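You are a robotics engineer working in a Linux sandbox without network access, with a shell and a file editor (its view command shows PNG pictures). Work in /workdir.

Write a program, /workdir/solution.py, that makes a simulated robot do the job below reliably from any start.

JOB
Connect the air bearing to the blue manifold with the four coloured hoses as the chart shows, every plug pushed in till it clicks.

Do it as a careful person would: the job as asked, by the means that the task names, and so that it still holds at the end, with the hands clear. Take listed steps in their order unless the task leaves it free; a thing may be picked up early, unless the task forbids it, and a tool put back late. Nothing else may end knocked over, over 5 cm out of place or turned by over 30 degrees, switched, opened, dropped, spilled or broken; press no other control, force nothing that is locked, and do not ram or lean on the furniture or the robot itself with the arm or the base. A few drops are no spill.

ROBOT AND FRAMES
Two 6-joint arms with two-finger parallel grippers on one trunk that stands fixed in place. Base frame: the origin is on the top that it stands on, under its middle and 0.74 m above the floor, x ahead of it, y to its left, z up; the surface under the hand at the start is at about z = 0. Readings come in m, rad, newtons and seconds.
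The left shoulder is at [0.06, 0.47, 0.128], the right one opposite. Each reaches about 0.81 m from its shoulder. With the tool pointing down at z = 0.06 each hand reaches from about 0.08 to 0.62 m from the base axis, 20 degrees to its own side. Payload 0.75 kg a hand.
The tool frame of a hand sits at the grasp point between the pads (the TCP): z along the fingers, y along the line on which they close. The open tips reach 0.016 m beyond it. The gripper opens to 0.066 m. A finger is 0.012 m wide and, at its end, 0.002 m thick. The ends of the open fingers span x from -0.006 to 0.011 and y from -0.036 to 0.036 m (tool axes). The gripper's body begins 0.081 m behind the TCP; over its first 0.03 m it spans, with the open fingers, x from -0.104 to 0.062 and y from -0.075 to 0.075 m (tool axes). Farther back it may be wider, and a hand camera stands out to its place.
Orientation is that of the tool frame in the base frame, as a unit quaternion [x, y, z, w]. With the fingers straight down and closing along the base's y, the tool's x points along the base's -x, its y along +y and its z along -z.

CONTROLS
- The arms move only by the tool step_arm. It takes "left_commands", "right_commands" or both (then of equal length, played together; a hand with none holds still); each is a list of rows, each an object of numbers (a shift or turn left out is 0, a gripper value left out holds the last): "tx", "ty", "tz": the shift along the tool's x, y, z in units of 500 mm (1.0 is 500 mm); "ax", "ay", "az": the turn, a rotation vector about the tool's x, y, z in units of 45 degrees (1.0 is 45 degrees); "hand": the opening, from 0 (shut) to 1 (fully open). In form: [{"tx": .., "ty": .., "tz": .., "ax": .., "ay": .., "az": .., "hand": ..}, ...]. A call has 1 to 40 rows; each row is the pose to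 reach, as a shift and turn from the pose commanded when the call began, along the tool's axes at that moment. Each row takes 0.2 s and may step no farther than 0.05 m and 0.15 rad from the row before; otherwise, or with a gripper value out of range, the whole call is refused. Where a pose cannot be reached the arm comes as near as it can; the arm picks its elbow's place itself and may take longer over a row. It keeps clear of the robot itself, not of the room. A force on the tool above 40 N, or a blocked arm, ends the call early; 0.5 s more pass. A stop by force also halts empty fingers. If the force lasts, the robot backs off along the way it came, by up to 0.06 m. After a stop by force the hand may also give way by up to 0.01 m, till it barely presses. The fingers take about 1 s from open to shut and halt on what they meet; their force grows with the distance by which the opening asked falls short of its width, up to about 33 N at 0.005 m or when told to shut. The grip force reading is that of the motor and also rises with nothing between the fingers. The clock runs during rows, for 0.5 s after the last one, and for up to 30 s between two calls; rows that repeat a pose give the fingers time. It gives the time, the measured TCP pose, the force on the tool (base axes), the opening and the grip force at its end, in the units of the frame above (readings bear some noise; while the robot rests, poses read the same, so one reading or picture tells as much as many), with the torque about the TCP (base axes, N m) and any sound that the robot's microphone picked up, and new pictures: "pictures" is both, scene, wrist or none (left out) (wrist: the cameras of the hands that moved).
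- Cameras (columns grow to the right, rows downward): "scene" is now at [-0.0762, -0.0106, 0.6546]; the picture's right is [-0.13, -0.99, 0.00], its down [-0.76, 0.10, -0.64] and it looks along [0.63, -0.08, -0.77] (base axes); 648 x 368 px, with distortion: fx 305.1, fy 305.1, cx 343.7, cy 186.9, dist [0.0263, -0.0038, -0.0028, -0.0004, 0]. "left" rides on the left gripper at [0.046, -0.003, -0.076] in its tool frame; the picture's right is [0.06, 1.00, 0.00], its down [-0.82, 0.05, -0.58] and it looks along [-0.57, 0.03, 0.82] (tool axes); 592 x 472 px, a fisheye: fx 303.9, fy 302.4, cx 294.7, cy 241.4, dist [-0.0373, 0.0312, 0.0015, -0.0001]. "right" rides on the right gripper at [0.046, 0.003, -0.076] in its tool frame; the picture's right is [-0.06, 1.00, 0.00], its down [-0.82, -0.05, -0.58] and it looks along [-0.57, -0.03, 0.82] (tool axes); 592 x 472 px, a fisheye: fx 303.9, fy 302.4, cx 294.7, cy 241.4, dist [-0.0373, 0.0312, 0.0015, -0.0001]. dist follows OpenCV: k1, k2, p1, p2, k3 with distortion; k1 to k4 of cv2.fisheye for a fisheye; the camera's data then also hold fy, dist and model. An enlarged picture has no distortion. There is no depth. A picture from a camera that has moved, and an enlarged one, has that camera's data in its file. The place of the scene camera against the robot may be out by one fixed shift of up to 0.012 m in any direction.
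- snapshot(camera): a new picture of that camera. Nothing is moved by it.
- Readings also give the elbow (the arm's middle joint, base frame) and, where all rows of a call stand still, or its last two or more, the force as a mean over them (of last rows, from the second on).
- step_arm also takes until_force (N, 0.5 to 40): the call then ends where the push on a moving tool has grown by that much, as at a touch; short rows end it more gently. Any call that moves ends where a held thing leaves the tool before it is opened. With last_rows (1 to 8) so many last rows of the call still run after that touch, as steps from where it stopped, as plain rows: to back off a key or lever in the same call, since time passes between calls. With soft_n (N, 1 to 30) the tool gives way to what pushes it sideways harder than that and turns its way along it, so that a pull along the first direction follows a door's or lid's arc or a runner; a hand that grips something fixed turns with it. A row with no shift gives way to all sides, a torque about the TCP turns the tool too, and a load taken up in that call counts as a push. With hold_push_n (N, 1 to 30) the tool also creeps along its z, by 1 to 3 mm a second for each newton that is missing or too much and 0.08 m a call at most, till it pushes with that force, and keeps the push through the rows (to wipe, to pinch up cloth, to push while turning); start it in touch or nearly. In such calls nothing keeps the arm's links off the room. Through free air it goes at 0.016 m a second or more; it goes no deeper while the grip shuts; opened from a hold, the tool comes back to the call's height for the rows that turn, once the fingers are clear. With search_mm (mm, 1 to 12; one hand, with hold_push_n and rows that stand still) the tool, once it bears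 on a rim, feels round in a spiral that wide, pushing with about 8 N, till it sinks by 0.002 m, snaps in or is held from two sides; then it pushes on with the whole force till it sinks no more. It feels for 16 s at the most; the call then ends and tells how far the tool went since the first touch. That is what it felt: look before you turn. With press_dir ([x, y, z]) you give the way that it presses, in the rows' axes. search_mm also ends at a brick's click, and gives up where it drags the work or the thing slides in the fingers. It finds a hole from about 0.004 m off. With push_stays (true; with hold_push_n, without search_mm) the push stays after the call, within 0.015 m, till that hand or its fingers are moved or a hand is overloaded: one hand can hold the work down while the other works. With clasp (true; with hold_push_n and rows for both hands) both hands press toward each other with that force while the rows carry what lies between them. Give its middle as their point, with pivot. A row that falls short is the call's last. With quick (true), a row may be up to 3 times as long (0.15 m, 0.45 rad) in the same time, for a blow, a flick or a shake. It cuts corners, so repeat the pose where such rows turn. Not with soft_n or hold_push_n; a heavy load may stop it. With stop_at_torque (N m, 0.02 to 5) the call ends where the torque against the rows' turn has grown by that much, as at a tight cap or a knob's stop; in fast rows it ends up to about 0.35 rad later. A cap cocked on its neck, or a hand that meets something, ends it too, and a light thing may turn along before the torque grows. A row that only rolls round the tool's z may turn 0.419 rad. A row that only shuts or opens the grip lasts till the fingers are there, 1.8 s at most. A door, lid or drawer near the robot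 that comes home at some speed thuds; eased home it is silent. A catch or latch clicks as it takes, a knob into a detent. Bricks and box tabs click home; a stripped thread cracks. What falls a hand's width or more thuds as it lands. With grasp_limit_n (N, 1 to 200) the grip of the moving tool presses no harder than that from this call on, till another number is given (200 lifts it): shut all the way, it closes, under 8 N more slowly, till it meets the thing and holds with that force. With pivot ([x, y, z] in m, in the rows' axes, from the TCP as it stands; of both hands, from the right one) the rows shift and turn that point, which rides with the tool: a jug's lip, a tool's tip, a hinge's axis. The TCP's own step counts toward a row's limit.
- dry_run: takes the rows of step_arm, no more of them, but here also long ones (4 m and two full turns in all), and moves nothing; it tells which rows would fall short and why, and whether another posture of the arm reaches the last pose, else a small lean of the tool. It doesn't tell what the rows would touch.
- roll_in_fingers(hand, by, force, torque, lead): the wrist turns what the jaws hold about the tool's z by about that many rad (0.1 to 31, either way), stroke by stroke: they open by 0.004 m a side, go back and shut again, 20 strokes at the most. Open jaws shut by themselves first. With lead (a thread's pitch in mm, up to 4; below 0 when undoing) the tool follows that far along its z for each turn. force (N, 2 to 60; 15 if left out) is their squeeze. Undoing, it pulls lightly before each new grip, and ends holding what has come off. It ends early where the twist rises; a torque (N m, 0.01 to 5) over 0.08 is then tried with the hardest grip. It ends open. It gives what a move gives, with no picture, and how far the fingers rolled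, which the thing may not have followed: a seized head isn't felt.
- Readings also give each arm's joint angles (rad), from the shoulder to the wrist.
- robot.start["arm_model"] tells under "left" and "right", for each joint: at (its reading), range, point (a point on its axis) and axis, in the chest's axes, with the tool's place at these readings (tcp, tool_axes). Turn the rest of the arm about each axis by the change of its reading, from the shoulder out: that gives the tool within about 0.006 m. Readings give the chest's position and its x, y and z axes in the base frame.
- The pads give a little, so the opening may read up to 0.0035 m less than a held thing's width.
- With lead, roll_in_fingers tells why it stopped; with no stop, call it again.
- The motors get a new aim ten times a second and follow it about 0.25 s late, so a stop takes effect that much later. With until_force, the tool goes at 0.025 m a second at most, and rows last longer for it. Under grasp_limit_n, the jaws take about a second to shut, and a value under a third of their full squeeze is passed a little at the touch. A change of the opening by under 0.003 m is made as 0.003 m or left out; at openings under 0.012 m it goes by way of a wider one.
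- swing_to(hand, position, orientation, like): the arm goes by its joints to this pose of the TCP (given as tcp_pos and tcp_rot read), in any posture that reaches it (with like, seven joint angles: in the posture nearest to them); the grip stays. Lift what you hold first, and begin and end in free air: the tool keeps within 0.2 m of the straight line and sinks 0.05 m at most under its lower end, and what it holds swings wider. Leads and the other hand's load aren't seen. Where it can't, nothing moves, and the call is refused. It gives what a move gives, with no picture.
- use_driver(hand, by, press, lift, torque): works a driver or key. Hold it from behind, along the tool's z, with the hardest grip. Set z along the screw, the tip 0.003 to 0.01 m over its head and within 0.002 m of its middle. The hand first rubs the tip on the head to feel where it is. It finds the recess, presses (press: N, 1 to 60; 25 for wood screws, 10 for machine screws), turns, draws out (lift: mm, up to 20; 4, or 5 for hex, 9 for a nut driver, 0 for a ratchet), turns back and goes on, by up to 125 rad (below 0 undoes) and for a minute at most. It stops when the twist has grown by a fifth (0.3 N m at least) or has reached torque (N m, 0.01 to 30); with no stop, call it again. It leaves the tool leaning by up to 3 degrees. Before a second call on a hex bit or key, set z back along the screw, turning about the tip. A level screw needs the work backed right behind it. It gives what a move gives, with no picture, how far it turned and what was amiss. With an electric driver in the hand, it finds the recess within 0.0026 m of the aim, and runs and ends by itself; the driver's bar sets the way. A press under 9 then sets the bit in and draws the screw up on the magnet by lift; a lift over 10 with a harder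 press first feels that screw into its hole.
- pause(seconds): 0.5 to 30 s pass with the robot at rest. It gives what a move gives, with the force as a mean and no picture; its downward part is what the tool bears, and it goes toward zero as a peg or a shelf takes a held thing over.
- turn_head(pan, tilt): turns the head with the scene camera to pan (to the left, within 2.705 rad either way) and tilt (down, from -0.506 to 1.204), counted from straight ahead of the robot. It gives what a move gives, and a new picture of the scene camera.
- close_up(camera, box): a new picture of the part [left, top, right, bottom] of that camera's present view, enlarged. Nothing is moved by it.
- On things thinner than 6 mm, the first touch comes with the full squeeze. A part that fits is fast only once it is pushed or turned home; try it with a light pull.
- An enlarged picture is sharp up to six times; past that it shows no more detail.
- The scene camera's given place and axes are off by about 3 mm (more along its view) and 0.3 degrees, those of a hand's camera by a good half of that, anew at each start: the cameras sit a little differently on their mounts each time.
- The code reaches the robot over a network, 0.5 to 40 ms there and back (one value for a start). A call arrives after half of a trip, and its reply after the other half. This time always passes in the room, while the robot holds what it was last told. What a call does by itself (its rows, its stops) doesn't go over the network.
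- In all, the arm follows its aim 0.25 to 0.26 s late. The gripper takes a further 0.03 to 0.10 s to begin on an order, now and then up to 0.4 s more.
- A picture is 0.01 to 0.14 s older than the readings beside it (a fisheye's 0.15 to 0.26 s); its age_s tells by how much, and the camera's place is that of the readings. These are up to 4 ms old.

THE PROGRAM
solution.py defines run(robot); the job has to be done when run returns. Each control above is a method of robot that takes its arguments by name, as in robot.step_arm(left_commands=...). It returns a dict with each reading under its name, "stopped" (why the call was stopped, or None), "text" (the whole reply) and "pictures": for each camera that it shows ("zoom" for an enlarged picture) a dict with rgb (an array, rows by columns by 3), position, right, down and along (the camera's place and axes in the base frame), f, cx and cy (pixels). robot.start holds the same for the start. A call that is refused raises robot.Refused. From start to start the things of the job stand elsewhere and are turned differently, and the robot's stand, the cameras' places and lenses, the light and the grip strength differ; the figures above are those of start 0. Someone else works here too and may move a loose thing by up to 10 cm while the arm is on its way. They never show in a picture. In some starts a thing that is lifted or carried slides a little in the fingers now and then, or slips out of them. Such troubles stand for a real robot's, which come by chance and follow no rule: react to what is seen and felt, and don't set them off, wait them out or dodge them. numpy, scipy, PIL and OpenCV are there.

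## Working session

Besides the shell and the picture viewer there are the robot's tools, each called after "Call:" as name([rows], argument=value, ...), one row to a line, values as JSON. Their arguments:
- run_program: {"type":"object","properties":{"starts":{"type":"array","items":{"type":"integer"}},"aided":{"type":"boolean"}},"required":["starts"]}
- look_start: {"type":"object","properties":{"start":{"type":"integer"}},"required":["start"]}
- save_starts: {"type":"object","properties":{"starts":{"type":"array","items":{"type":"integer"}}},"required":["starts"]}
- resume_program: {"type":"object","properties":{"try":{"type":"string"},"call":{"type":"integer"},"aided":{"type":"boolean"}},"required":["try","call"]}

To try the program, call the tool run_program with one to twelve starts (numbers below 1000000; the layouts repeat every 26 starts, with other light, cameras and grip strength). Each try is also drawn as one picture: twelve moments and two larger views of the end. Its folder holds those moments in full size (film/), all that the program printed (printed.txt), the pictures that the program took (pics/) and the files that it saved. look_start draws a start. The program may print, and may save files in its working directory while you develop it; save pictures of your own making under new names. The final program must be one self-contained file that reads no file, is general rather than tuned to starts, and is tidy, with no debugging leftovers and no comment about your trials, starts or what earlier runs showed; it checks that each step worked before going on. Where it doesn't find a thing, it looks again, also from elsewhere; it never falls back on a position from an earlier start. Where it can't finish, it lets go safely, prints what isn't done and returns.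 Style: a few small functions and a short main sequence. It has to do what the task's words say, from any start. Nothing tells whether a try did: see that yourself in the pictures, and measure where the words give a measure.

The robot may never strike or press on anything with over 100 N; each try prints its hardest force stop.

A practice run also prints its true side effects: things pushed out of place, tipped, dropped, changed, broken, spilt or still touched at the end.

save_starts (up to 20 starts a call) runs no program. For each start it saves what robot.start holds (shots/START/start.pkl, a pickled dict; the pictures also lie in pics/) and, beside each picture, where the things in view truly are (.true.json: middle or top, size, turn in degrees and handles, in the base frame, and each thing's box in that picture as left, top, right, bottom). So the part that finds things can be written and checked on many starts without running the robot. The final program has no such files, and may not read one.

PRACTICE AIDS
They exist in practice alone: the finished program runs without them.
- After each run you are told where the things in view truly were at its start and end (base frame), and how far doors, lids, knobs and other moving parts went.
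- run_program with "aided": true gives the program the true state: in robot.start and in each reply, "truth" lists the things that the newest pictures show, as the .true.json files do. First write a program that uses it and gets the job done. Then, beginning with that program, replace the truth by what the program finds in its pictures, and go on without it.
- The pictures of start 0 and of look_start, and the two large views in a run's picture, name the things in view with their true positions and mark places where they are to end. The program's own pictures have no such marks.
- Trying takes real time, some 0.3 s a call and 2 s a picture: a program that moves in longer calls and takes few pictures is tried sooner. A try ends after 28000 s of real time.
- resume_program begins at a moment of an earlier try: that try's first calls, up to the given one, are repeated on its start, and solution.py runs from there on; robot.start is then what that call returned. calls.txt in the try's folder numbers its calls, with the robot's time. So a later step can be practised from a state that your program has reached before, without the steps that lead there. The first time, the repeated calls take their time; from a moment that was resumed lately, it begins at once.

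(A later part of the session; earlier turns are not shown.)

View /workdir/tmp/m.png

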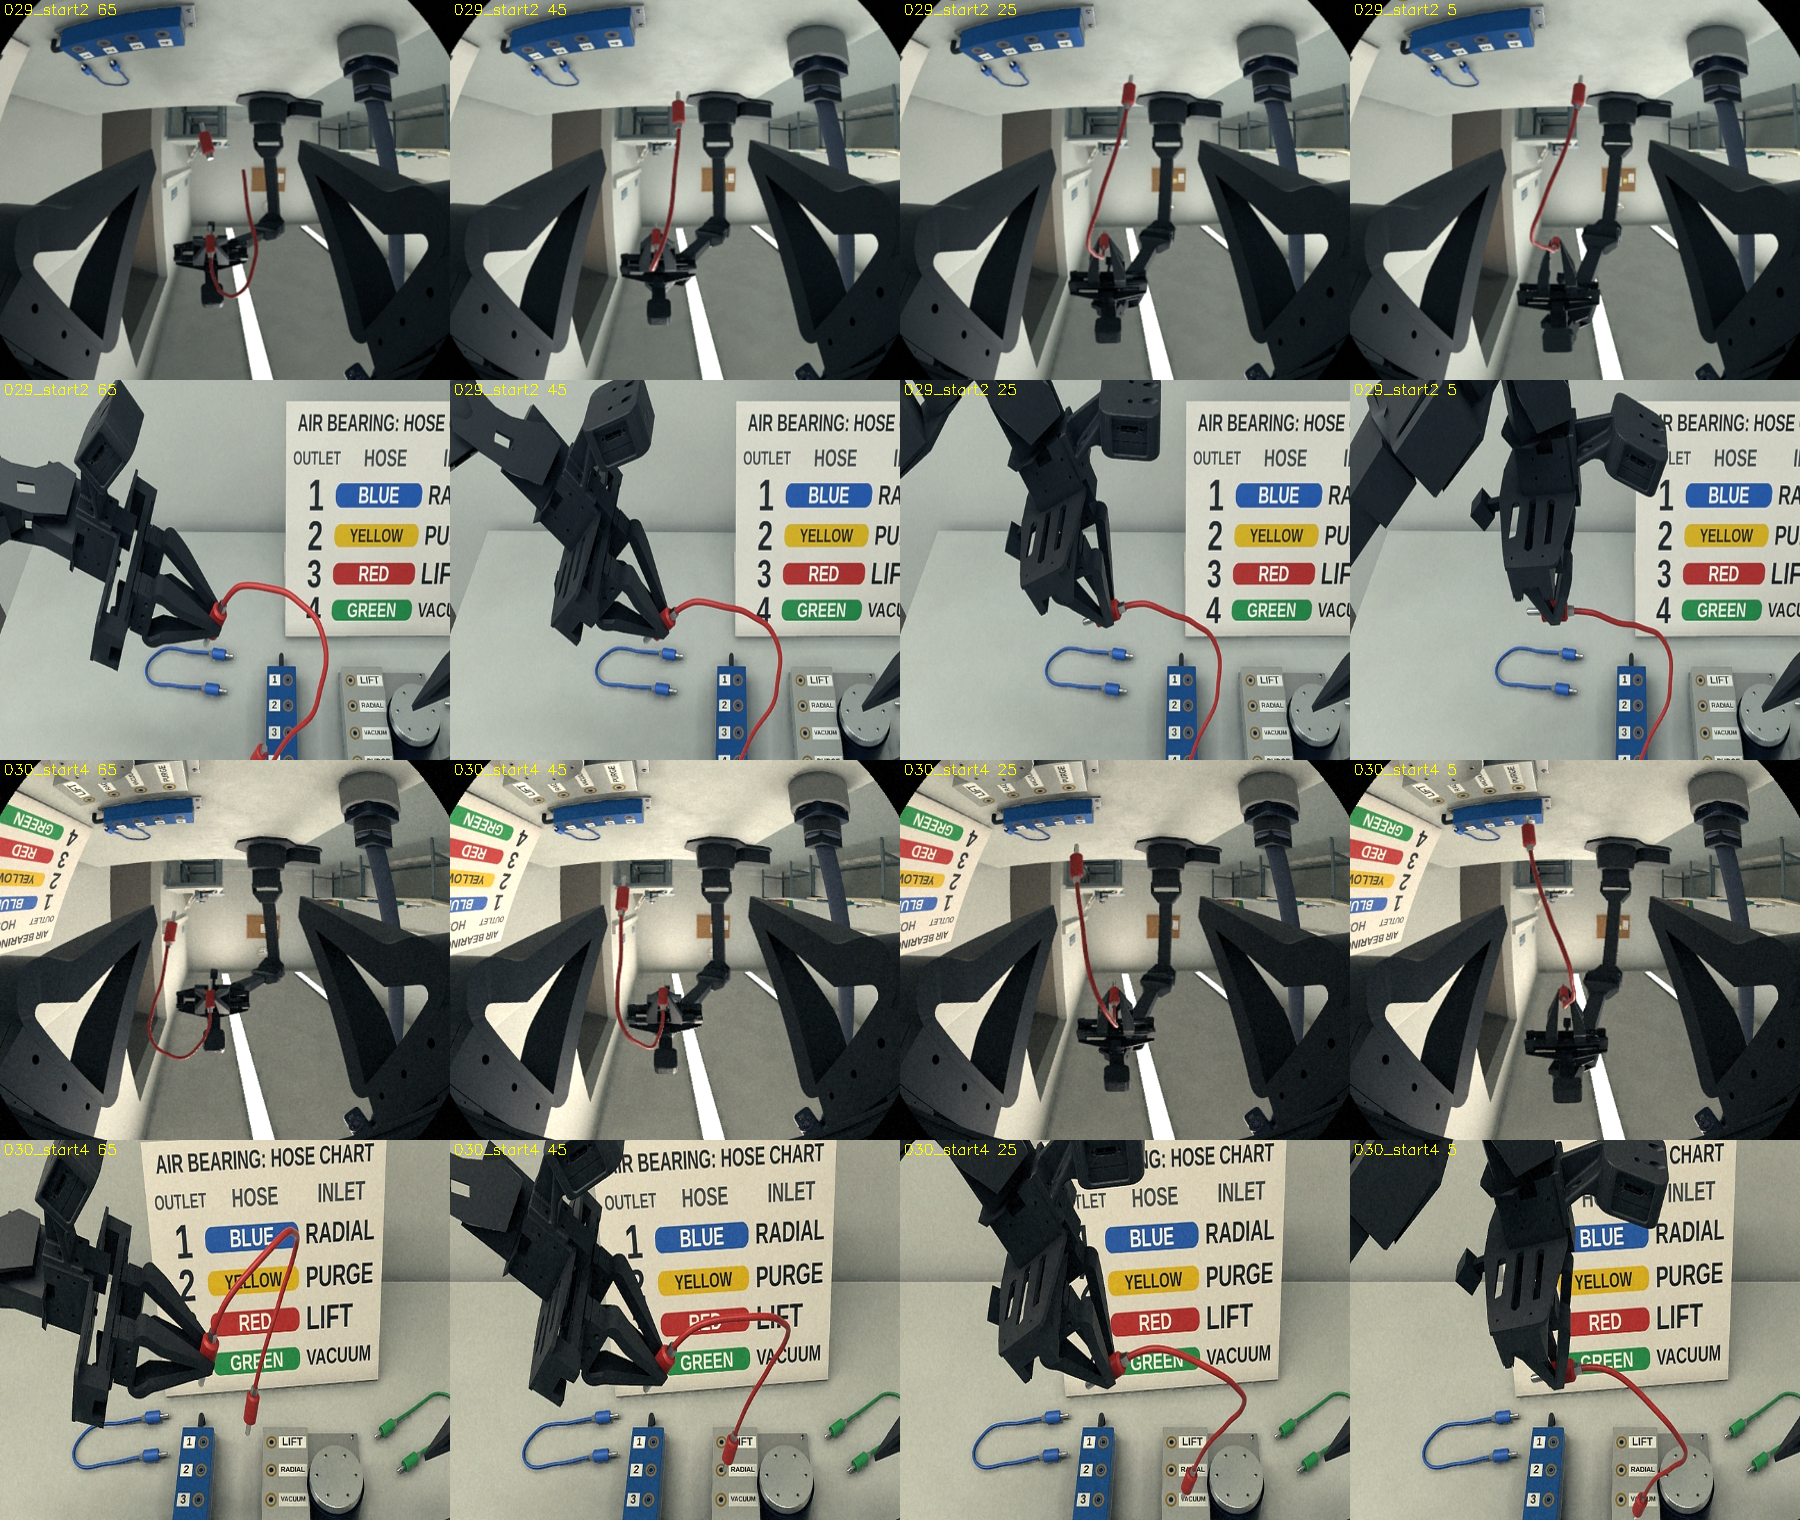

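```bash
cd /workdir && ls && wc -l src/*.py && cat src/a_head.py src/b_vision.py
```

```text
exp
kin.py
last.sh
lp.py
lv.py
mk.sh
mont.py
pic.py
pics
pl.sh
plog.py
push.sh
rp.py
runs
seqs.py
shots
solution.py
src
start0
survey
t1.py
t10.py
t11.py
t12.py
t13.py
t14.py
t15.py
t16.py
t17.py
t18.py
t19.py
t2.py
t20.py
t21.py
t22.py
t3.py
t4.py
t5.py
t6.py
t7.py
t8.py
t9.py
t9b.py
tmp
  202 src/a_head.py
  104 src/b_vision.py
   50 src/c_spot.py
   50 src/d_chart.py
   92 src/e_arms.py
   83 src/f_bench.py
  155 src/g_handle.py
  152 src/h_insert.py
   27 src/i_main.py
  915 total
"""Connect the air bearing to the manifold with four hoses, as the chart shows."""
import cv2
import numpy as np
from scipy.optimize import least_squares, linear_sum_assignment
from scipy.spatial.transform import Rotation

UP = np.array([0.0, 0.0, 1.0])
SOCKET_Z, PITCH = 0.0365, 0.042
RING_INNER, RING_OUTER = 0.00673, 0.00942
# Plug outlines as (distance from the body's middle towards the tip, radius).
BODY = np.array([(-0.014, 0.006), (-0.012, 0.008), (0.013, 0.008), (0.014, 0.007)])
STEM = np.array([(0.014, 0.003), (0.0283, 0.003), (0.0298, 0.002)])
TIP = STEM[-1, 0]
COLOURS = ("red", "yellow", "blue", "green")
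SIDES = {"left": 1, "right": -1}
SHOULDER = (0.06, 0.47, 0.128)
LEAN = 50  # degrees between the fingers and a plug that is held for pushing in


class Setback(Exception):
    """A step did not work; the message says what was seen or felt."""


# ---------------------------------------------------------------- geometry

def unit(v):
    return v / np.linalg.norm(v, axis=-1, keepdims=True)


def heading(degrees):
    return np.array([np.cos(np.radians(degrees)), np.sin(np.radians(degrees)), 0.0])


def azimuth(v):
    return np.degrees(np.arctan2(v[1], v[0]))


def wrap(degrees):
    return (degrees + 180) % 360 - 180


def angle(a, b):
    return np.degrees(np.arccos(np.clip(unit(a) @ unit(b), -1, 1)))


def turn(vector):
    return Rotation.from_rotvec(vector).as_matrix()


def turn_between(a, b):
    axis = np.cross(a, b)
    return turn(axis / (np.linalg.norm(axis) + 1e-12) * np.radians(angle(a, b)))


def axes(z, x):
    """The rotation with this z axis and its x axis as near to x as can be."""
    z = unit(z)
    x = unit(x - z * (x @ z))
    return np.column_stack([x, np.cross(z, x), z])


class Pose:
    """A rigid transform; pose(points) applies it and a @ b chains two."""

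    def __init__(self, p=(0, 0, 0), R=np.eye(3)):
        self.p, self.R = np.array(p, float), np.array(R, float)

    def __call__(self, points):
        return np.asarray(points) @ self.R.T + self.p

    def __matmul__(self, other):
        return Pose(self(other.p), self.R @ other.R)

    @property
    def z(self):
        return self.R[:, 2]

    def inverse(self):
        return Pose(-self.R.T @ self.p, self.R.T)

    def shifted(self, shift):
        return Pose(self.p + shift, self.R)

    def turned(self, R, pivot):
        return Pose(pivot + R @ (self.p - pivot), R @ self.R)


# ---------------------------------------------------------------- pictures

class View:
    """A picture with its camera."""

    def __init__(self, picture):
        self.rgb = picture["rgb"].astype(np.float32)
        self.pose = Pose(picture["position"], axes(np.array(picture["along"]), np.array(picture["right"])))
        self.f = np.array([picture["f"], picture.get("fy", picture["f"])])
        self.c = np.array([picture["cx"], picture["cy"]])
        self.fisheye = picture.get("model") == "fisheye"
        self.dist = np.array(picture.get("dist", np.zeros(5)), float)

    def project(self, points):
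        q = self.pose.inverse()(points)
        if self.fisheye:
            r = np.hypot(q[..., :1], q[..., 1:2]) + 1e-12
            t = np.minimum(np.arctan2(r, q[..., 2:]), 1.5)
            return q[..., :2] / r * t * np.polyval(np.r_[self.dist[::-1], 1], t * t) * self.f + self.c
        n = np.clip(q[..., :2] / np.maximum(q[..., 2:], 1e-6), -2.5, 2.5)
        k1, k2, p1, p2, _ = self.dist
        rr, tangential = (n * n).sum(-1, keepdims=True), np.array([p2, p1])
        n = n * (1 + k1 * rr + k2 * rr * rr + 2 * (n @ tangential)[..., None]) + rr * tangential
        return n * self.f + self.c

    def rays(self, pixels):
        K = np.array([[self.f[0], 0, self.c[0]], [0, self.f[1], self.c[1]], [0, 0, 1]])
        undistort = cv2.fisheye.undistortPoints if self.fisheye else cv2.undistortPoints
        n = undistort(np.array(pixels, float).reshape(-1, 1, 2), K, self.dist).reshape(-1, 2)
        return unit(np.c_[n, np.ones(len(n))] @ self.pose.R.T)

    def on_level(self, pixels, z):
        rays = self.rays(pixels)
        return self.pose.p + rays * (z - self.pose.p[2]) / rays[:, 2:]

    def shows(self, pixels, margin=2):
        return ((pixels >= margin) & (pixels < np.array(self.rgb.shape[1::-1]) - margin - 1)).all(-1)

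    def flatten(self, plane, size, step):
        """The picture laid onto the x-y plane of a pose, and the points of that plane."""
        x, y = (np.arange(-s / 2, s / 2, step) for s in size)
        points = plane(np.stack([*np.meshgrid(x, y), np.zeros((len(y), len(x)))], -1))
        return sample(self.rgb, self.project(points), cv2.BORDER_CONSTANT), points


def sample(image, pixels, border=cv2.BORDER_REPLICATE):
    return cv2.remap(image, pixels.astype(np.float32), None, cv2.INTER_LINEAR, borderMode=border)


def blur(image, sigma):
    return cv2.GaussianBlur(image, (0, 0), sigma)


def tint(rgb, colour):
    """How strongly each pixel leans to a hose colour; grey gives 0."""
    r, g, b = np.moveaxis(rgb, -1, 0)
    return {"red": r - np.maximum(g, b) - np.maximum(g - b, 0), "green": g - np.maximum(r, b),
            "blue": b - np.maximum(r, g), "yellow": np.minimum(r - b, 1.5 * (g - b))}[colour]


def find_edges(image, pixels, normals, reach):
    """Where an image falls off along each normal: the offsets and the edges' strengths."""
    step = max(reach / 12, 0.5)
    t = np.arange(-reach - 2 * step, reach + 2.5 * step, step)
    along = normals[:, ::-1] * [1, -1]
    profile = sum(sample(image, (pixels + s * along)[:, None] + normals[:, None] * t[:, None]) for s in (-1.5, 0, 1.5))
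    fall = (profile[:, :-2] - profile[:, 2:]) / 3
    fall = np.linalg.norm(fall, axis=2) if fall.ndim == 3 else fall
    t = t[1:-1]
    k = 1 + np.argmax((np.sqrt(np.maximum(fall, 0)) * np.exp(-0.5 * (t / reach) ** 2))[:, 1:-1], axis=1)
    before, peak, after = (fall[np.arange(len(k)), k + i] for i in (-1, 0, 1))
    within = np.clip(0.5 * (before - after) / np.minimum(before - 2 * peak + after, -1e-6), -0.5, 0.5)
    return t[k] + within * step, np.where(peak >= np.maximum(before, after), peak, 0)


def fit_outline(view, outline, guess, pivot, slack, reaches):
    """Move a model till its outline lies on the picture's edges.

    outline(pose) yields (edge image, model points, outward normals in the picture). The model turns
    about the pivot; slack is its likely error (m, rad); reaches are the edge search widths (m).
    Returns the pose and the share of the outline that the picture bears out.
    """
    centre = guess(pivot)
    scale = view.f[0] / np.linalg.norm(centre - view.pose.p)
    x, sigma = np.zeros(6), np.repeat(slack, 3)

    def place(x):
        return guess.turned(turn(x[3:]), centre).shifted(x[:3])

    for reach in reaches:
        reach, found = max(reach * scale, 2.5), []
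        for image, points, normals in outline(place(x)):
            pixels = view.project(place(x)(points))
            seen = view.shows(pixels)
            if seen.any():
                offsets, strength = find_edges(image, pixels[seen], normals[seen], reach)
                found.append((points[seen], normals[seen], pixels[seen] + normals[seen] * offsets[:, None],
                              np.clip(strength / 5 - 0.4, 0, 1)))
        if not found:
            return guess, 0.0
        points, normals, edges, trust = map(np.concatenate, zip(*found))
        width = max(reach / 4, 0.8)

        def misses(x):
            return ((view.project(place(x)(points)) - edges) * normals).sum(1) / width

        for _ in range(3):
            weight = 0.5 * np.sqrt(trust / (1 + misses(x) ** 2))
            x = least_squares(lambda x: np.r_[misses(x) * weight, x / sigma], x, method="lm", x_scale=sigma, max_nfev=15).x
    return place(x), float(np.mean(trust * (np.abs(misses(x)) < 2)))


def circle(radius, count):
    t = np.arange(count) * 2 * np.pi / count
    return radius * np.c_[np.cos(t), np.sin(t), np.zeros(count)]


# ---------------------------------------------------------------- plugs

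def silhouette(view, pose, profile, count):
    """Points spread round the outline of a convex turned part, with their normals in the picture."""
    points = np.concatenate([circle(radius, 48) + UP * height for height, radius in profile])
    pixels = view.project(pose(points))
    corners = cv2.convexHull(pixels.astype(np.float32), returnPoints=False)[:, 0]
    corners = np.r_[corners, corners[:1]]
    sides = np.diff(pixels[corners], axis=0) + 1e-9
    length = np.r_[0, np.cumsum(np.linalg.norm(sides, axis=1))]
    at = (np.arange(count) + 0.5) / count * length[-1]
    normals = unit(sides[np.searchsorted(length, at) - 1, ::-1] * [1, -1])
    return np.column_stack([np.interp(at, length, points[corners, i]) for i in range(3)]), normals


def body_outline(view, pose):
    """The outline of a plug's body without the part that its stem or hose hides."""
    points, normals = silhouette(view, pose, BODY, 120)
    eye = pose.inverse()(view.pose.p)
    behind = (points[:, 2] * eye[2] > 0) & (np.abs(points @ unit(np.cross(UP, eye))) < 0.005)
    return points[~behind], normals[~behind]


def track_plug(view, colour, guess, slack=(0.002, 0.1), hidden=0):
    """The pose of a plug (origin in its body, z towards the tip) from a close guess, and how well it fits."""
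    smooth = blur(view.rgb, 0.8)
    even = 20 * np.sqrt(smooth + 5)
    tinted = np.dstack([even, 2 * tint(smooth, colour)])

    def outline(pose):
        yield tinted, *body_outline(view, pose)
        points, normals = silhouette(view, pose, STEM, 70)
        free = (points[:, 2] > STEM[0, 0] + 0.003) & (points[:, 2] < TIP - hidden + 1e-6)
        yield even, points[free], normals[free]

    return fit_outline(view, outline, guess, -0.006 * UP, slack, [0.0013, 0.001, 0.0006, 0.0004, 0.0003])


def fit_plug(view, colour, guess, slack=(0.01, 0.2), reach=0.004, hidden=0):
    """The same from a rough guess."""
    tinted = tint(blur(view.rgb, 0.8), colour)
    pose, _ = fit_outline(view, lambda pose: [(tinted, *body_outline(view, pose))], guess, np.zeros(3), slack,
                          [reach, reach, 0.002, 0.001])
    return track_plug(view, colour, pose, slack, hidden)


# ---------------------------------------------------------------- sockets

def fit_rings(view, sockets, guess, reaches=(0.003, 0.003, 0.0015, 0.0008, 0.0004)):
    """The transform that lays the sockets' brass rings onto a picture, and how well it fits."""
    brass = tint(blur(view.rgb, 0.8), "yellow")

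    def rings(pose):
        for radius, outward in ((RING_OUTER, 1), (RING_INNER, -1)):
            rim = sockets[:, None] + circle(radius, 32)
            pixels = view.project(pose(rim))
            normals = unit((np.roll(pixels, -1, 1) - np.roll(pixels, 1, 1))[..., ::-1] * [1, -1] + 1e-9)
            normals *= np.sign((normals * (pixels - pixels.mean(1, keepdims=True))).sum(-1, keepdims=True))
            yield brass, rim.reshape(-1, 3), outward * normals.reshape(-1, 2)

    return fit_outline(view, rings, guess, sockets[0], (0.01, 0.06), reaches)


def spot_rings(view, plane, size):
    """Middles of the ring-like brass marks on a plane, the clearest first."""
    step = 0.0007
    flat, points = view.flatten(plane, size, step)
    flat = blur(flat, 0.8)
    brass = np.clip(tint(flat, "yellow") / (flat.mean(2) + 15) - 0.05, 0, 0.3)
    y, x = np.mgrid[-22:23, -22:23] * step
    r, sector = np.hypot(x, y), (np.arctan2(y, x) * 3 / np.pi + 3).astype(int) % 6

    def mean(region):
        return cv2.filter2D(brass, -1, (region / region.sum()).astype(np.float32))

    arcs = np.sort([mean((r > RING_INNER) & (r < RING_OUTER) & (sector == k)) for k in range(6)], axis=0)
    score = arcs[:4].mean(0) - mean(r < 0.004) - mean((r > 0.012) & (r < 0.015))
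    peaks = (score > 0.03) & (score >= cv2.dilate(score, np.ones((31, 31), np.uint8)))
    return points[peaks][np.argsort(-score[peaks])]


def match_rings(view, sockets, guess, slack=(0.008, 0.06)):
    """The transform near the guess that puts most sockets on ring-like marks in the picture."""
    eye, best, sigma = view.pose.p, (0, guess), np.repeat(slack, 3)
    rays = unit(spot_rings(view, guess @ Pose(sockets.mean(0)), (0.3, 0.3))[:12] - eye)

    def place(x):
        return guess.turned(turn(x[3:]), eye).shifted(x[:3])

    def gaps(x):
        return np.cross((place(x)(sockets) - eye)[:, None], rays)

    for ray in rays:
        for socket in guess(sockets):
            if angle(socket - eye, ray) < 10:
                x = np.r_[0, 0, 0, np.cross(unit(socket - eye), ray)]
                for limit in (0.014, 0.008, 0.003):
                    sizes = np.linalg.norm(gaps(x), axis=2)
                    pairs = (sizes < limit) & (sizes == sizes.min(1, keepdims=True))
                    x = least_squares(lambda x: np.r_[gaps(x)[pairs].ravel() / 0.001, x / sigma], x, x_scale=sigma).x
                best = max(best, (pairs.sum() - 0.15 * np.sum((x / sigma) ** 2), place(x)), key=lambda b: b[0])
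    return best[1]
```

```bash
cd /workdir && cat src/c_spot.py src/d_chart.py src/e_arms.py
```

```text
def morph(mask, operation, width):
    return cv2.morphologyEx(mask, operation, cv2.getStructuringElement(cv2.MORPH_ELLIPSE, (width, width)))


def hose_mask(flat, colour):
    """The pixels of a hose's colour in a picture of 1 px/mm, without wide things such as the manifold."""
    smooth = blur(flat, 0.8)
    tinted = tint(smooth, colour)
    mask = ((tinted > 0.17 * smooth.max(2) + 3) & (tinted > 0.45 * morph(tinted, cv2.MORPH_DILATE, 7))).astype(np.uint8)
    wide = cv2.morphologyEx(morph(mask, cv2.MORPH_CLOSE, 27), cv2.MORPH_OPEN, np.ones((43, 43), np.uint8))
    return mask & ~morph(wide, cv2.MORPH_DILATE, 13)


def spot_plugs(view, colour, plane, size):
    """Rough poses of the plugs of one colour near a plane: stubs with a hose at one end, the clearest first."""
    flat, points = view.flatten(plane, size, 0.001)
    mask = hose_mask(flat, colour)
    thick = np.argwhere(morph(mask, cv2.MORPH_ERODE, 9)[::2, ::2]) * 2
    thick = thick[::len(thick) // 1500 + 1]
    offsets = np.mgrid[-42:43:2, -42:43:2].reshape(2, -1).T
    patches = np.pad(mask, 42)[tuple(np.moveaxis(thick[:, None] + offsets + 42, -1, 0))]
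    directions = np.array([heading(degrees) for degrees in range(0, 360, 6)])
    u, v = offsets @ directions[:, 1::-1].T, np.abs(offsets @ (directions[:, :2] * [1, -1]).T)
    regions = [(1.0, (np.abs(u) < 14) & (v < 8)), (0.8, (u < -22) & (u > -40) & (v < 6)),
               (-0.6, (np.abs(u) < 16) & (v > 11) & (v < 16)), (-0.6, (u > 17) & (u < 32) & (v < 10)),
               (-0.4, (u < -16) & (u > -22) & (v < 10))]
    scores = patches @ sum(weight * region / region.sum(0) for weight, region in regions)
    plugs = []
    for k in np.argsort(-scores.max(1)):
        middle = points[tuple(thick[k])]
        if scores[k].max() > 0.95 and all(np.linalg.norm(middle - plug.p) > 0.019 for plug in plugs):
            plugs.append(Pose(middle, axes(plane.R @ directions[scores[k].argmax()], plane.z)))
    return plugs


def find_plug(view, colour, guess, within):
    """The exact pose of the plug nearest to a guess."""
    sight = unit(guess.p - view.pose.p)
    facing = axes(np.cross(guess.z, np.cross(sight, guess.z)), guess.z)
    for deeper in (0, -0.5, 0.5):
        plugs = spot_plugs(view, colour, Pose(guess.p + deeper * within * sight, facing), [2 * within + 0.09] * 2)
        plugs = [plug for plug in plugs if np.linalg.norm(plug.p - guess.p) < 1.1 * within and angle(plug.z, guess.z) < 75]
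        plugs.sort(key=lambda plug: np.linalg.norm(plug.p - guess.p))
        for plug in plugs[:2] + [guess] * (within < 0.03 and not deeper):
            fitted, quality = fit_plug(view, colour, plug, slack=(0.015, 0.25))
            if quality > 0.33 and np.linalg.norm(fitted.p - guess.p) < 1.1 * within + 0.015:
                return fitted
    raise Setback(f"the {colour} plug is not where it was expected")


# ---------------------------------------------------------------- chart

def find_bar(view, colour):
    """The left and right ends of the chart's bar of one colour, in pixels."""
    smooth = blur(view.rgb, 0.7)
    mask = morph((tint(smooth, colour) > 0.17 * smooth.max(2) + 3).astype(np.uint8), cv2.MORPH_CLOSE, 9)
    bars = []
    for contour in cv2.findContours(mask, cv2.RETR_EXTERNAL, cv2.CHAIN_APPROX_NONE)[0]:
        corners = cv2.boxPoints(cv2.minAreaRect(contour))
        left, right = corners[np.argsort(corners[:, 0])].reshape(2, 2, 2)
        width, height = np.linalg.norm(right.mean(0) - left.mean(0)), np.linalg.norm(left[0] - left[1])
        if max(3 * height, 60) < width < 7 * height and cv2.contourArea(contour) > 0.6 * width * height:
            bars.append((width, [left.mean(0), right.mean(0)]))
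    if not bars:
        raise Setback(f"the chart's {colour} row is not in view")
    return max(bars, key=lambda bar: bar[0])[1]


def lettering(patch):
    """The dark writing on a light patch, cropped and scaled so that equal words correlate."""
    grey = patch.mean(2)
    light, dark = np.percentile(grey, [85, 1])
    _, labels, boxes, _ = cv2.connectedComponentsWithStats((grey < 0.55 * light + 0.45 * dark).astype(np.uint8))
    letter = (boxes[:, 1] > 0) & (boxes[:, 1] + boxes[:, 3] < len(grey)) & (boxes[:, 3] > 0.25 * len(grey))
    letter &= (boxes[:, 0] > 0) & (boxes[:, 0] + boxes[:, 2] < grey.shape[1])
    ink = letter[labels] & (labels > 0)
    x, y, width, height = cv2.boundingRect(ink.astype(np.uint8))
    if not width:
        return np.zeros(48 * 12)
    word = blur(cv2.resize(grey[y:y + height, x:x + width], (48, 12), interpolation=cv2.INTER_AREA), 0.7)
    return unit(word.ravel() - word.mean())


def read_chart(chart, bars, blocks, sockets):
    """For each hose colour, the outlet and the inlet whose labels match the words in its row of the chart."""
    top, bottom = bars[np.argsort(bars[:, 0, 1])[[0, -1]]]
    columns = []
    for end, (first, last), (offset, width) in ((0, (-0.42, -0.02), (0.023, 0.02)), (1, (0.02, 0.92), (-0.037, 0.05))):
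        v, u = np.mgrid[-0.5:0.5:0.02, first:last:0.006][..., None]
        words = [lettering(sample(chart.rgb, bar[end] + u * (bar[1] - bar[0]) + v * (bottom - top)[end] / 3)) for bar in bars]
        labels = [lettering(blocks.flatten(Pose(socket + offset * heading(90), axes(-UP, heading(-90))), (width, 0.021), 0.0003)[0])
                  for socket in sockets[end]]
        likeness = np.array(words) @ np.array(labels).T
        rows, matches = linear_sum_assignment(-likeness)
        if np.median(likeness[rows, matches]) < 0.5:
            raise Setback("the chart and the labels cannot be read")
        columns.append(matches.tolist())
    return dict(zip(COLOURS, zip(*columns)))


# ---------------------------------------------------------------- robot

def tool(azimuth, tilt=0):
    """The tool's orientation when it points down, tilted up towards an azimuth, with its camera behind."""
    return axes(heading(azimuth) * np.sin(np.radians(tilt)) - UP * np.cos(np.radians(tilt)), -heading(azimuth) - UP)


def mirrored(hand, x, y, z):
    return np.array([x, y * SIDES[hand], z])


def other(hand):
    return "right" if hand == "left" else "left"


def arm_azimuth(hand, position):
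    return azimuth(position - mirrored(hand, *SHOULDER))


def wrist_yaw(hand, pose):
    """How far the tool is turned from the direction in which its arm points."""
    return wrap(azimuth(pose.R[:, 1]) - 90 - arm_azimuth(hand, pose.p))


class Rig:
    """The robot with its latest readings."""

    def __init__(self, robot):
        self.robot, self.state, self.clicks = robot, dict(robot.start), 0

    def call(self, control, **arguments):
        reply = getattr(self.robot, control)(**arguments)
        self.state.update(reply)
        self.clicks += "snap" in reply["text"]
        return reply

    def pose(self, hand):
        return Pose(self.state[hand + "_tcp_pos"], Rotation.from_quat(self.state[hand + "_tcp_rot"]).as_matrix())

    def force(self, hand):
        return np.array(self.state[hand + "_ft_force"])

    def holds(self, hand):
        return 0.003 < self.state[hand + "_opening"] < 0.018

    def look(self, camera, box=None):
        if box is None:
            return View(self.call("snapshot", camera=camera)["pictures"][camera])
        return View(self.call("close_up", camera=camera, box=[int(side) for side in box])["pictures"]["zoom"])

    def zoom(self, scene, middle, half):
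        """An enlarged scene picture of the box with this middle and half size."""
        pixels = scene.project(middle + half * (2 * np.array(list(np.ndindex(2, 2, 2))) - 1))
        return self.look("scene", np.r_[np.maximum(pixels.min(0), 0), np.minimum(pixels.max(0), scene.rgb.shape[1::-1])])

    def move(self, goals, step=0.035, opening=None, **options):
        """Take the hands straight to their goal poses, arriving together; the opening is for empty hands."""
        ways = {}
        for hand, goal in goals.items():
            way = self.pose(hand).inverse() @ goal
            ways[hand] = np.r_[way.p, Rotation.from_matrix(way.R).as_rotvec()]
        count = max(max(np.linalg.norm(way[:3]) / step, np.linalg.norm(way[3:]) / 0.13) for way in ways.values())
        count = int(np.clip(np.ceil(count), 1, 39))
        for hand, way in ways.items():
            way = way / np.repeat([0.5, np.pi / 4], 3)
            rows = [dict(zip(("tx", "ty", "tz", "ax", "ay", "az"), (way * min(k / count, 1)).tolist()))
                    for k in range(1, count + 2)]
            if opening is not None and not self.holds(hand):
                rows[0]["hand"] = opening / 0.066
            options[hand + "_commands"] = rows
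        reply = self.call("step_arm", **options)
        if reply["stopped"]:
            raise Setback(f"a move was stopped ({reply['stopped']})")
        return reply

    def swing(self, goals, **options):
        """A move whose turn about the vertical goes the way that the wrist allows."""
        middles = {}
        for hand, goal in goals.items():
            start = self.pose(hand)
            yaws = wrist_yaw(hand, start), wrist_yaw(hand, goal)
            if abs(yaws[0] - yaws[1]) > 110:
                middle = np.maximum((start.p + goal.p) / 2, [-1, -1, 0.27])
                middles[hand] = Pose(middle, tool(arm_azimuth(hand, middle) + np.mean(yaws)))
        if middles:
            self.move(middles, **options)
        self.move(goals, **options)

    def grip(self, hand, opening):
        return self.call("step_arm", **{hand + "_commands": [{"hand": opening / 0.066}]})
```

```bash
cd /workdir && cat src/f_bench.py src/g_handle.py
```

```text
# ---------------------------------------------------------------- the bench

def find_sockets(view):
    """The manifold's and the bearing's row of four sockets, each from far to near."""
    rings, rows = spot_rings(view, Pose([0.3, 0, SOCKET_Z]), (0.55, 0.6))[:14], []
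    for far in rings:
        for near in rings:
            if abs(far[0] - near[0] - 3 * PITCH) < 0.012 and abs(far[1] - near[1]) < 0.04:
                gaps = np.linalg.norm(np.linspace(far, near, 4)[:, None] - rings, axis=2)
                if (gaps.min(1) < 0.004).sum() >= 3:
                    rows.append(np.linspace(far, near, 4))
    if len(rows) != 2:
        raise Setback("the two rows of sockets are not both in view")
    return np.array(sorted(rows, key=lambda row: -row[0, 1]))


class Bench:
    """Where the sockets and the chart are, and which two sockets each hose is to join."""

    def __init__(self, rig, pan, tilt):
        self.scene = View(rig.call("turn_head", pan=pan, tilt=tilt)["pictures"]["scene"])
        blocks = rig.zoom(self.scene, np.array([0.3, -0.03, SOCKET_Z]), np.array([0.21, 0.23, 0]))
        sockets = find_sockets(blocks)
        chart = rig.zoom(self.scene, sockets[:, 0].mean(0) + [0.22, -0.03, 0.07], np.array([0.15, 0.35, 0.1]))
        bars = np.array([find_bar(chart, colour) for colour in COLOURS])
        self.plan = read_chart(chart, bars, blocks, sockets)
        self.chart = chart.on_level(bars[np.argmax(bars[:, 0, 1])], 0).mean(0)
        eye, scale = self.scene.pose.p * [1, 1, 0] + UP * SOCKET_Z, 3 * PITCH / np.linalg.norm(sockets[:, 0] - sockets[:, 3], axis=1).mean()
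        self.sockets = eye + (sockets - eye) * scale
        self.errors = {hand: Pose() for hand in SIDES}  # how far each hand's camera sees the sockets off these places

    def socket(self, colour, hand):
        row = list(SIDES).index(hand)
        return self.sockets[row, self.plan[colour][row]]

    def room(self, points):
        """How far points lie from the blocks and the chart, seen from above."""
        manifold, inlets = self.sockets.mean(1)[:, :2]
        boxes = [(manifold + [0, 0.012], [0.087, 0.028]), (inlets - [0, 0.024], [0.087, 0.039]),
                 (inlets - [0, 0.108], [0.04, 0.045]), (self.chart[:2] + [0.2, 0], [0.27, 0.21])]
        return np.min([np.linalg.norm(np.maximum(np.abs(points[..., :2] - middle) - half, 0), axis=-1) for middle, half in boxes], axis=0)


def survey(rig):
    for pan, tilt in ((0, 0.95), (0.15, 0.85), (-0.15, 1.05), (0, 0.75)):
        try:
            return Bench(rig, pan, tilt)
        except Setback as setback:
            print(f"Looking again: {setback}.")
    raise Setback("the sockets or the chart were not found")


def loose_plugs(rig, bench, colours):
    """The plugs of these hoses that lie on the table, as (colour, pose), the best to begin with first."""
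    found = []
    for y in (0.24, -0.3):
        plane = Pose([0.29, y, 0.008])
        view = rig.zoom(bench.scene, plane.p, np.array([0.31, 0.33, 0]))
        flat, points = view.flatten(plane, (0.62, 0.66), 0.001)
        masks = {colour: hose_mask(flat, colour) & (bench.room(points) > 0.01) for colour in colours}
        for colour in colours:
            others = sum(masks.values()) > masks[colour]
            covered = (others & (morph(masks[colour], cv2.MORPH_CLOSE, 3) == 0) & (bridged(masks[colour]) > 0)).sum() > 8
            for plug in spot_plugs(view, colour, plane, (0.62, 0.66)):
                room = min(bench.room(plug.p), np.linalg.norm(points[others] - plug.p, axis=1).min(initial=1))
                if bench.room(plug.p) > 0.005:
                    found.append(((covered, colours.index(colour), -min(room, 0.05)), colour, plug))
    return [entry[1:] for entry in sorted(found, key=lambda entry: entry[0])]


def bridged(mask):
    """A mask with its short gaps filled in."""
    lines = [np.ones((1, 15)), np.ones((15, 1)), np.eye(11), np.eye(11)[::-1]]
    return sum(cv2.morphologyEx(mask, cv2.MORPH_CLOSE, line.astype(np.uint8)) for line in lines)


def choose_plug(rig, bench, colours, setbacks):
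    plugs = loose_plugs(rig, bench, colours)
    if not plugs:
        raise Setback("no loose plug is in view")
    return plugs[setbacks % min(len(plugs), 2)]


# ---------------------------------------------------------------- getting both plugs in hand

def inward(hand, y, z, tilt):
    """A tool pose over the middle of the bench that faces the other hand."""
    return Pose(mirrored(hand, 0.25, y, z), tool(-90 * SIDES[hand], tilt))


def rise(rig, height):
    """Lift the hands that are lower than this straight up."""
    low = {hand: rig.pose(hand) for hand in SIDES if rig.pose(hand).p[2] < height - 0.02}
    if low:
        rig.move({hand: pose.shifted(UP * (height - pose.p[2])) for hand, pose in low.items()}, step=0.025)


def park(rig):
    """Take the empty hands up and out of the scene camera's view."""
    rise(rig, 0.19)
    rig.swing({hand: Pose(mirrored(hand, 0.28, 0.45, 0.32), tool(-40 * side)) for hand, side in SIDES.items()}, step=0.045)


def take_hold(rig, hand, colour):
    rig.grip(hand, 0)
    if not 0.012 < rig.state[hand + "_opening"] < 0.017:
        rig.grip(hand, 0.03)
        raise Setback(f"the fingers missed the {colour} plug")


def pick_up(rig, colour, plug):
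    """Grip a lying plug from above with the nearer hand, and lift the hose clear of the table."""
    hand = "left" if plug.p[1] > 0 else "right"
    yaw = wrap(azimuth(-plug.z) - arm_azimuth(hand, plug.p))

    def above(height):
        turned = yaw + wrap(azimuth(-plug.z) - arm_azimuth(hand, plug.p) - yaw)
        return Pose(plug.p + UP * (0.010 + height), tool(arm_azimuth(hand, plug.p) + np.clip(turned, -170, 170)))

    rig.swing({hand: above(0.12)}, opening=0.066)
    plug = find_plug(rig.look(hand), colour, plug, 0.04)
    for height in (0.05, 0.02, 0.02, 0.02):
        rig.move({hand: above(height)}, opening=0.04 if height > 0.02 else 0.028)
        plug = find_plug(rig.look(hand), colour, plug, 0.02)
        if height < 0.03 and np.linalg.norm((plug.p - rig.pose(hand).p)[:2]) < 0.003:
            break
    for _ in range(3):
        rig.move({hand: above(0)}, step=0.01)
        if rig.force(hand)[2] > 10:
            rig.move({hand: rig.pose(hand).shifted(UP * rig.force(hand)[2] / 3000)})
            break
        if abs(rig.pose(hand).p[2] - above(0).p[2]) < 0.0015:
            break
    take_hold(rig, hand, colour)
    rig.move({hand: rig.pose(hand).shifted(UP * 0.16)})
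    rig.move({hand: Pose((rig.pose(hand).p + mirrored(hand, 0.25, 0.27, 0.5)) / 2, rig.pose(hand).R)})
    rig.swing({hand: inward(hand, 0.27, 0.34, 0)})
    rig.move({hand: inward(hand, 0.22, 0.42, 55)})


def held_plug(rig, hand, colour):
    """The pose of the held plug in the tool's frame."""
    view, pose, fits = rig.look(hand, [150, 40, 440, 330]), rig.pose(hand), []
    for lean, middle in ((LEAN, [0.005, 0, 0.008]), (90, [0, 0, 0.01])):
        guess = Pose(middle, axes(turn([0, np.radians(lean), 0]) @ UP, heading(90)))
        fits.append(fit_plug(view, colour, pose @ guess, reach=0.006))
    return pose.inverse() @ max(fits, key=lambda fit: fit[1])[0]


def well_held(plug):
    """Whether the fingers hold a plug's upper half at a slant at which it can be pushed in."""
    above_middle = plug.p[0] / max(plug.z[0], 0.1)
    return abs(angle(plug.z, UP) - LEAN + 2) < 8 and 0.001 < above_middle < 0.012 and plug(-above_middle * UP)[2] < 0.012


def dangling(holder, plug):
    """The pose in which the holder lets the hose arch over towards the other hand, and where its free plug then hangs."""
    pose = inward(holder, 0.09, 0.37, max(angle(plug.z, UP) - 42, 10))
    return pose, Pose(mirrored(holder, 0.25, 0.02, 0.215), axes(mirrored(holder, 0, 0.15, -1), heading(0)))


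def take_hanging(rig, hand, colour):
    """Let the hose dangle from the other hand, and grip its free plug at a slant."""
    holder, ahead = other(hand), heading(-90 * SIDES[hand])
    top, plug = dangling(holder, held_plug(rig, holder, colour))
    lookout = plug.p - 0.13 * ahead + 0.06 * UP + np.random.uniform(-0.01, 0.01, 3)
    rig.move({holder: top, hand: Pose(lookout, tool(azimuth(ahead), 70))}, opening=0.066)
    rig.call("pause", seconds=2)
    plug = find_plug(rig.look(hand), colour, plug, 0.08)
    # The tool stays rolled a little against the plug, so that the hose passes beside the hand's housing.
    askew = 0.25 * heading(0) * np.sign(top.p[0] - plug(-0.13 * UP)[0])

    def grasp(back):
        return Pose(plug(-0.004 * UP) - 0.004 * R[:, 2] - back * ahead, R)

    for back in (0.045, 0.012, 0, 0, 0):
        if back:
            R = axes(plug.z + askew, ahead) @ axes(-UP, heading(0)).T @ tool(0, LEAN)
        rig.move({hand: grasp(back)})
        plug = find_plug(rig.look(hand), colour, plug, 0.025 + back / 3)
        if back == 0 and np.linalg.norm((rig.pose(hand).p - grasp(0).p) * [0.4, 1, 1]) < 0.002:
            break
    take_hold(rig, hand, colour)


def let_go(rig, hand, plugs):
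    """Release one of the two held plugs where it will hang from the other hand."""
    holder = other(hand)
    top, plug = dangling(holder, plugs[holder])
    rig.move({either: inward(either, 0.08, 0.3, 55) for either in SIDES})
    rig.move({holder: top, hand: Pose(plug.p, tool(-90 * SIDES[hand], min(angle(plugs[hand].z, UP) + 10, 75)))})
    rig.grip(hand, 0.066)
    rig.move({hand: rig.pose(hand).shifted(mirrored(hand, 0, 0.1, 0))})


def shake_out(rig, holder):
    """Turn the holding hand over and back, so that a hose that is caught on it or on itself drops free."""
    rig.move({other(holder): rig.pose(other(holder)).shifted(mirrored(holder, 0, -0.08, 0))})
    rig.move({holder: inward(holder, 0.22, 0.46, 80), other(holder): inward(other(holder), 0.15, 0.3, 60)})
    for roll in (90, 180, 90, 0):
        rig.move({holder: inward(holder, 0.22, 0.46, 80) @ Pose(R=turn(-UP * np.radians(roll) * SIDES[holder]))})


def hold_both_ends(rig, colour):
    """From one plug in hand to both plugs held at a slant; gives their poses in the tools' frames."""
    for _ in range(10):
        empty = [hand for hand in SIDES if not rig.holds(hand)]
        if len(empty) == 2:
            raise Setback(f"the {colour} hose has slipped out of the fingers")
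        try:
            for hand in empty:
                take_hanging(rig, hand, colour)
        except Setback as setback:
            print(f"Trying again: {setback}.")
            if rig.holds(other(hand)):
                shake_out(rig, other(hand))
            continue
        plugs = {hand: held_plug(rig, hand, colour) for hand in SIDES}
        if all(map(well_held, plugs.values())):
            return plugs
        let_go(rig, max(SIDES, key=lambda hand: (not well_held(plugs[hand]), rig.pose(hand).p[2])), plugs)
    raise Setback(f"the {colour} plugs do not come to sit well in the fingers")


def put_down(rig, bench):
    """Lay whatever the hands still hold on a free part of the table."""
    rise(rig, 0.3)
    for hand, side in SIDES.items():
        if rig.holds(hand) and rig.holds(other(hand)):
            rig.grip(hand, 0.066)
            rig.move({hand: rig.pose(hand).shifted(mirrored(hand, 0, 0.1, 0))})
        elif rig.holds(hand):
            place = max((mirrored(hand, x, y, 0.04) for x, y in ((0.3, 0.3), (0.18, 0.22))), key=bench.room)
            rig.swing({hand: Pose(place + [0, 0, 0.3], tool(-90 * side, 20))})
            rig.move({hand: Pose(place, tool(-90 * side))})
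            rig.grip(hand, 0.04)
```

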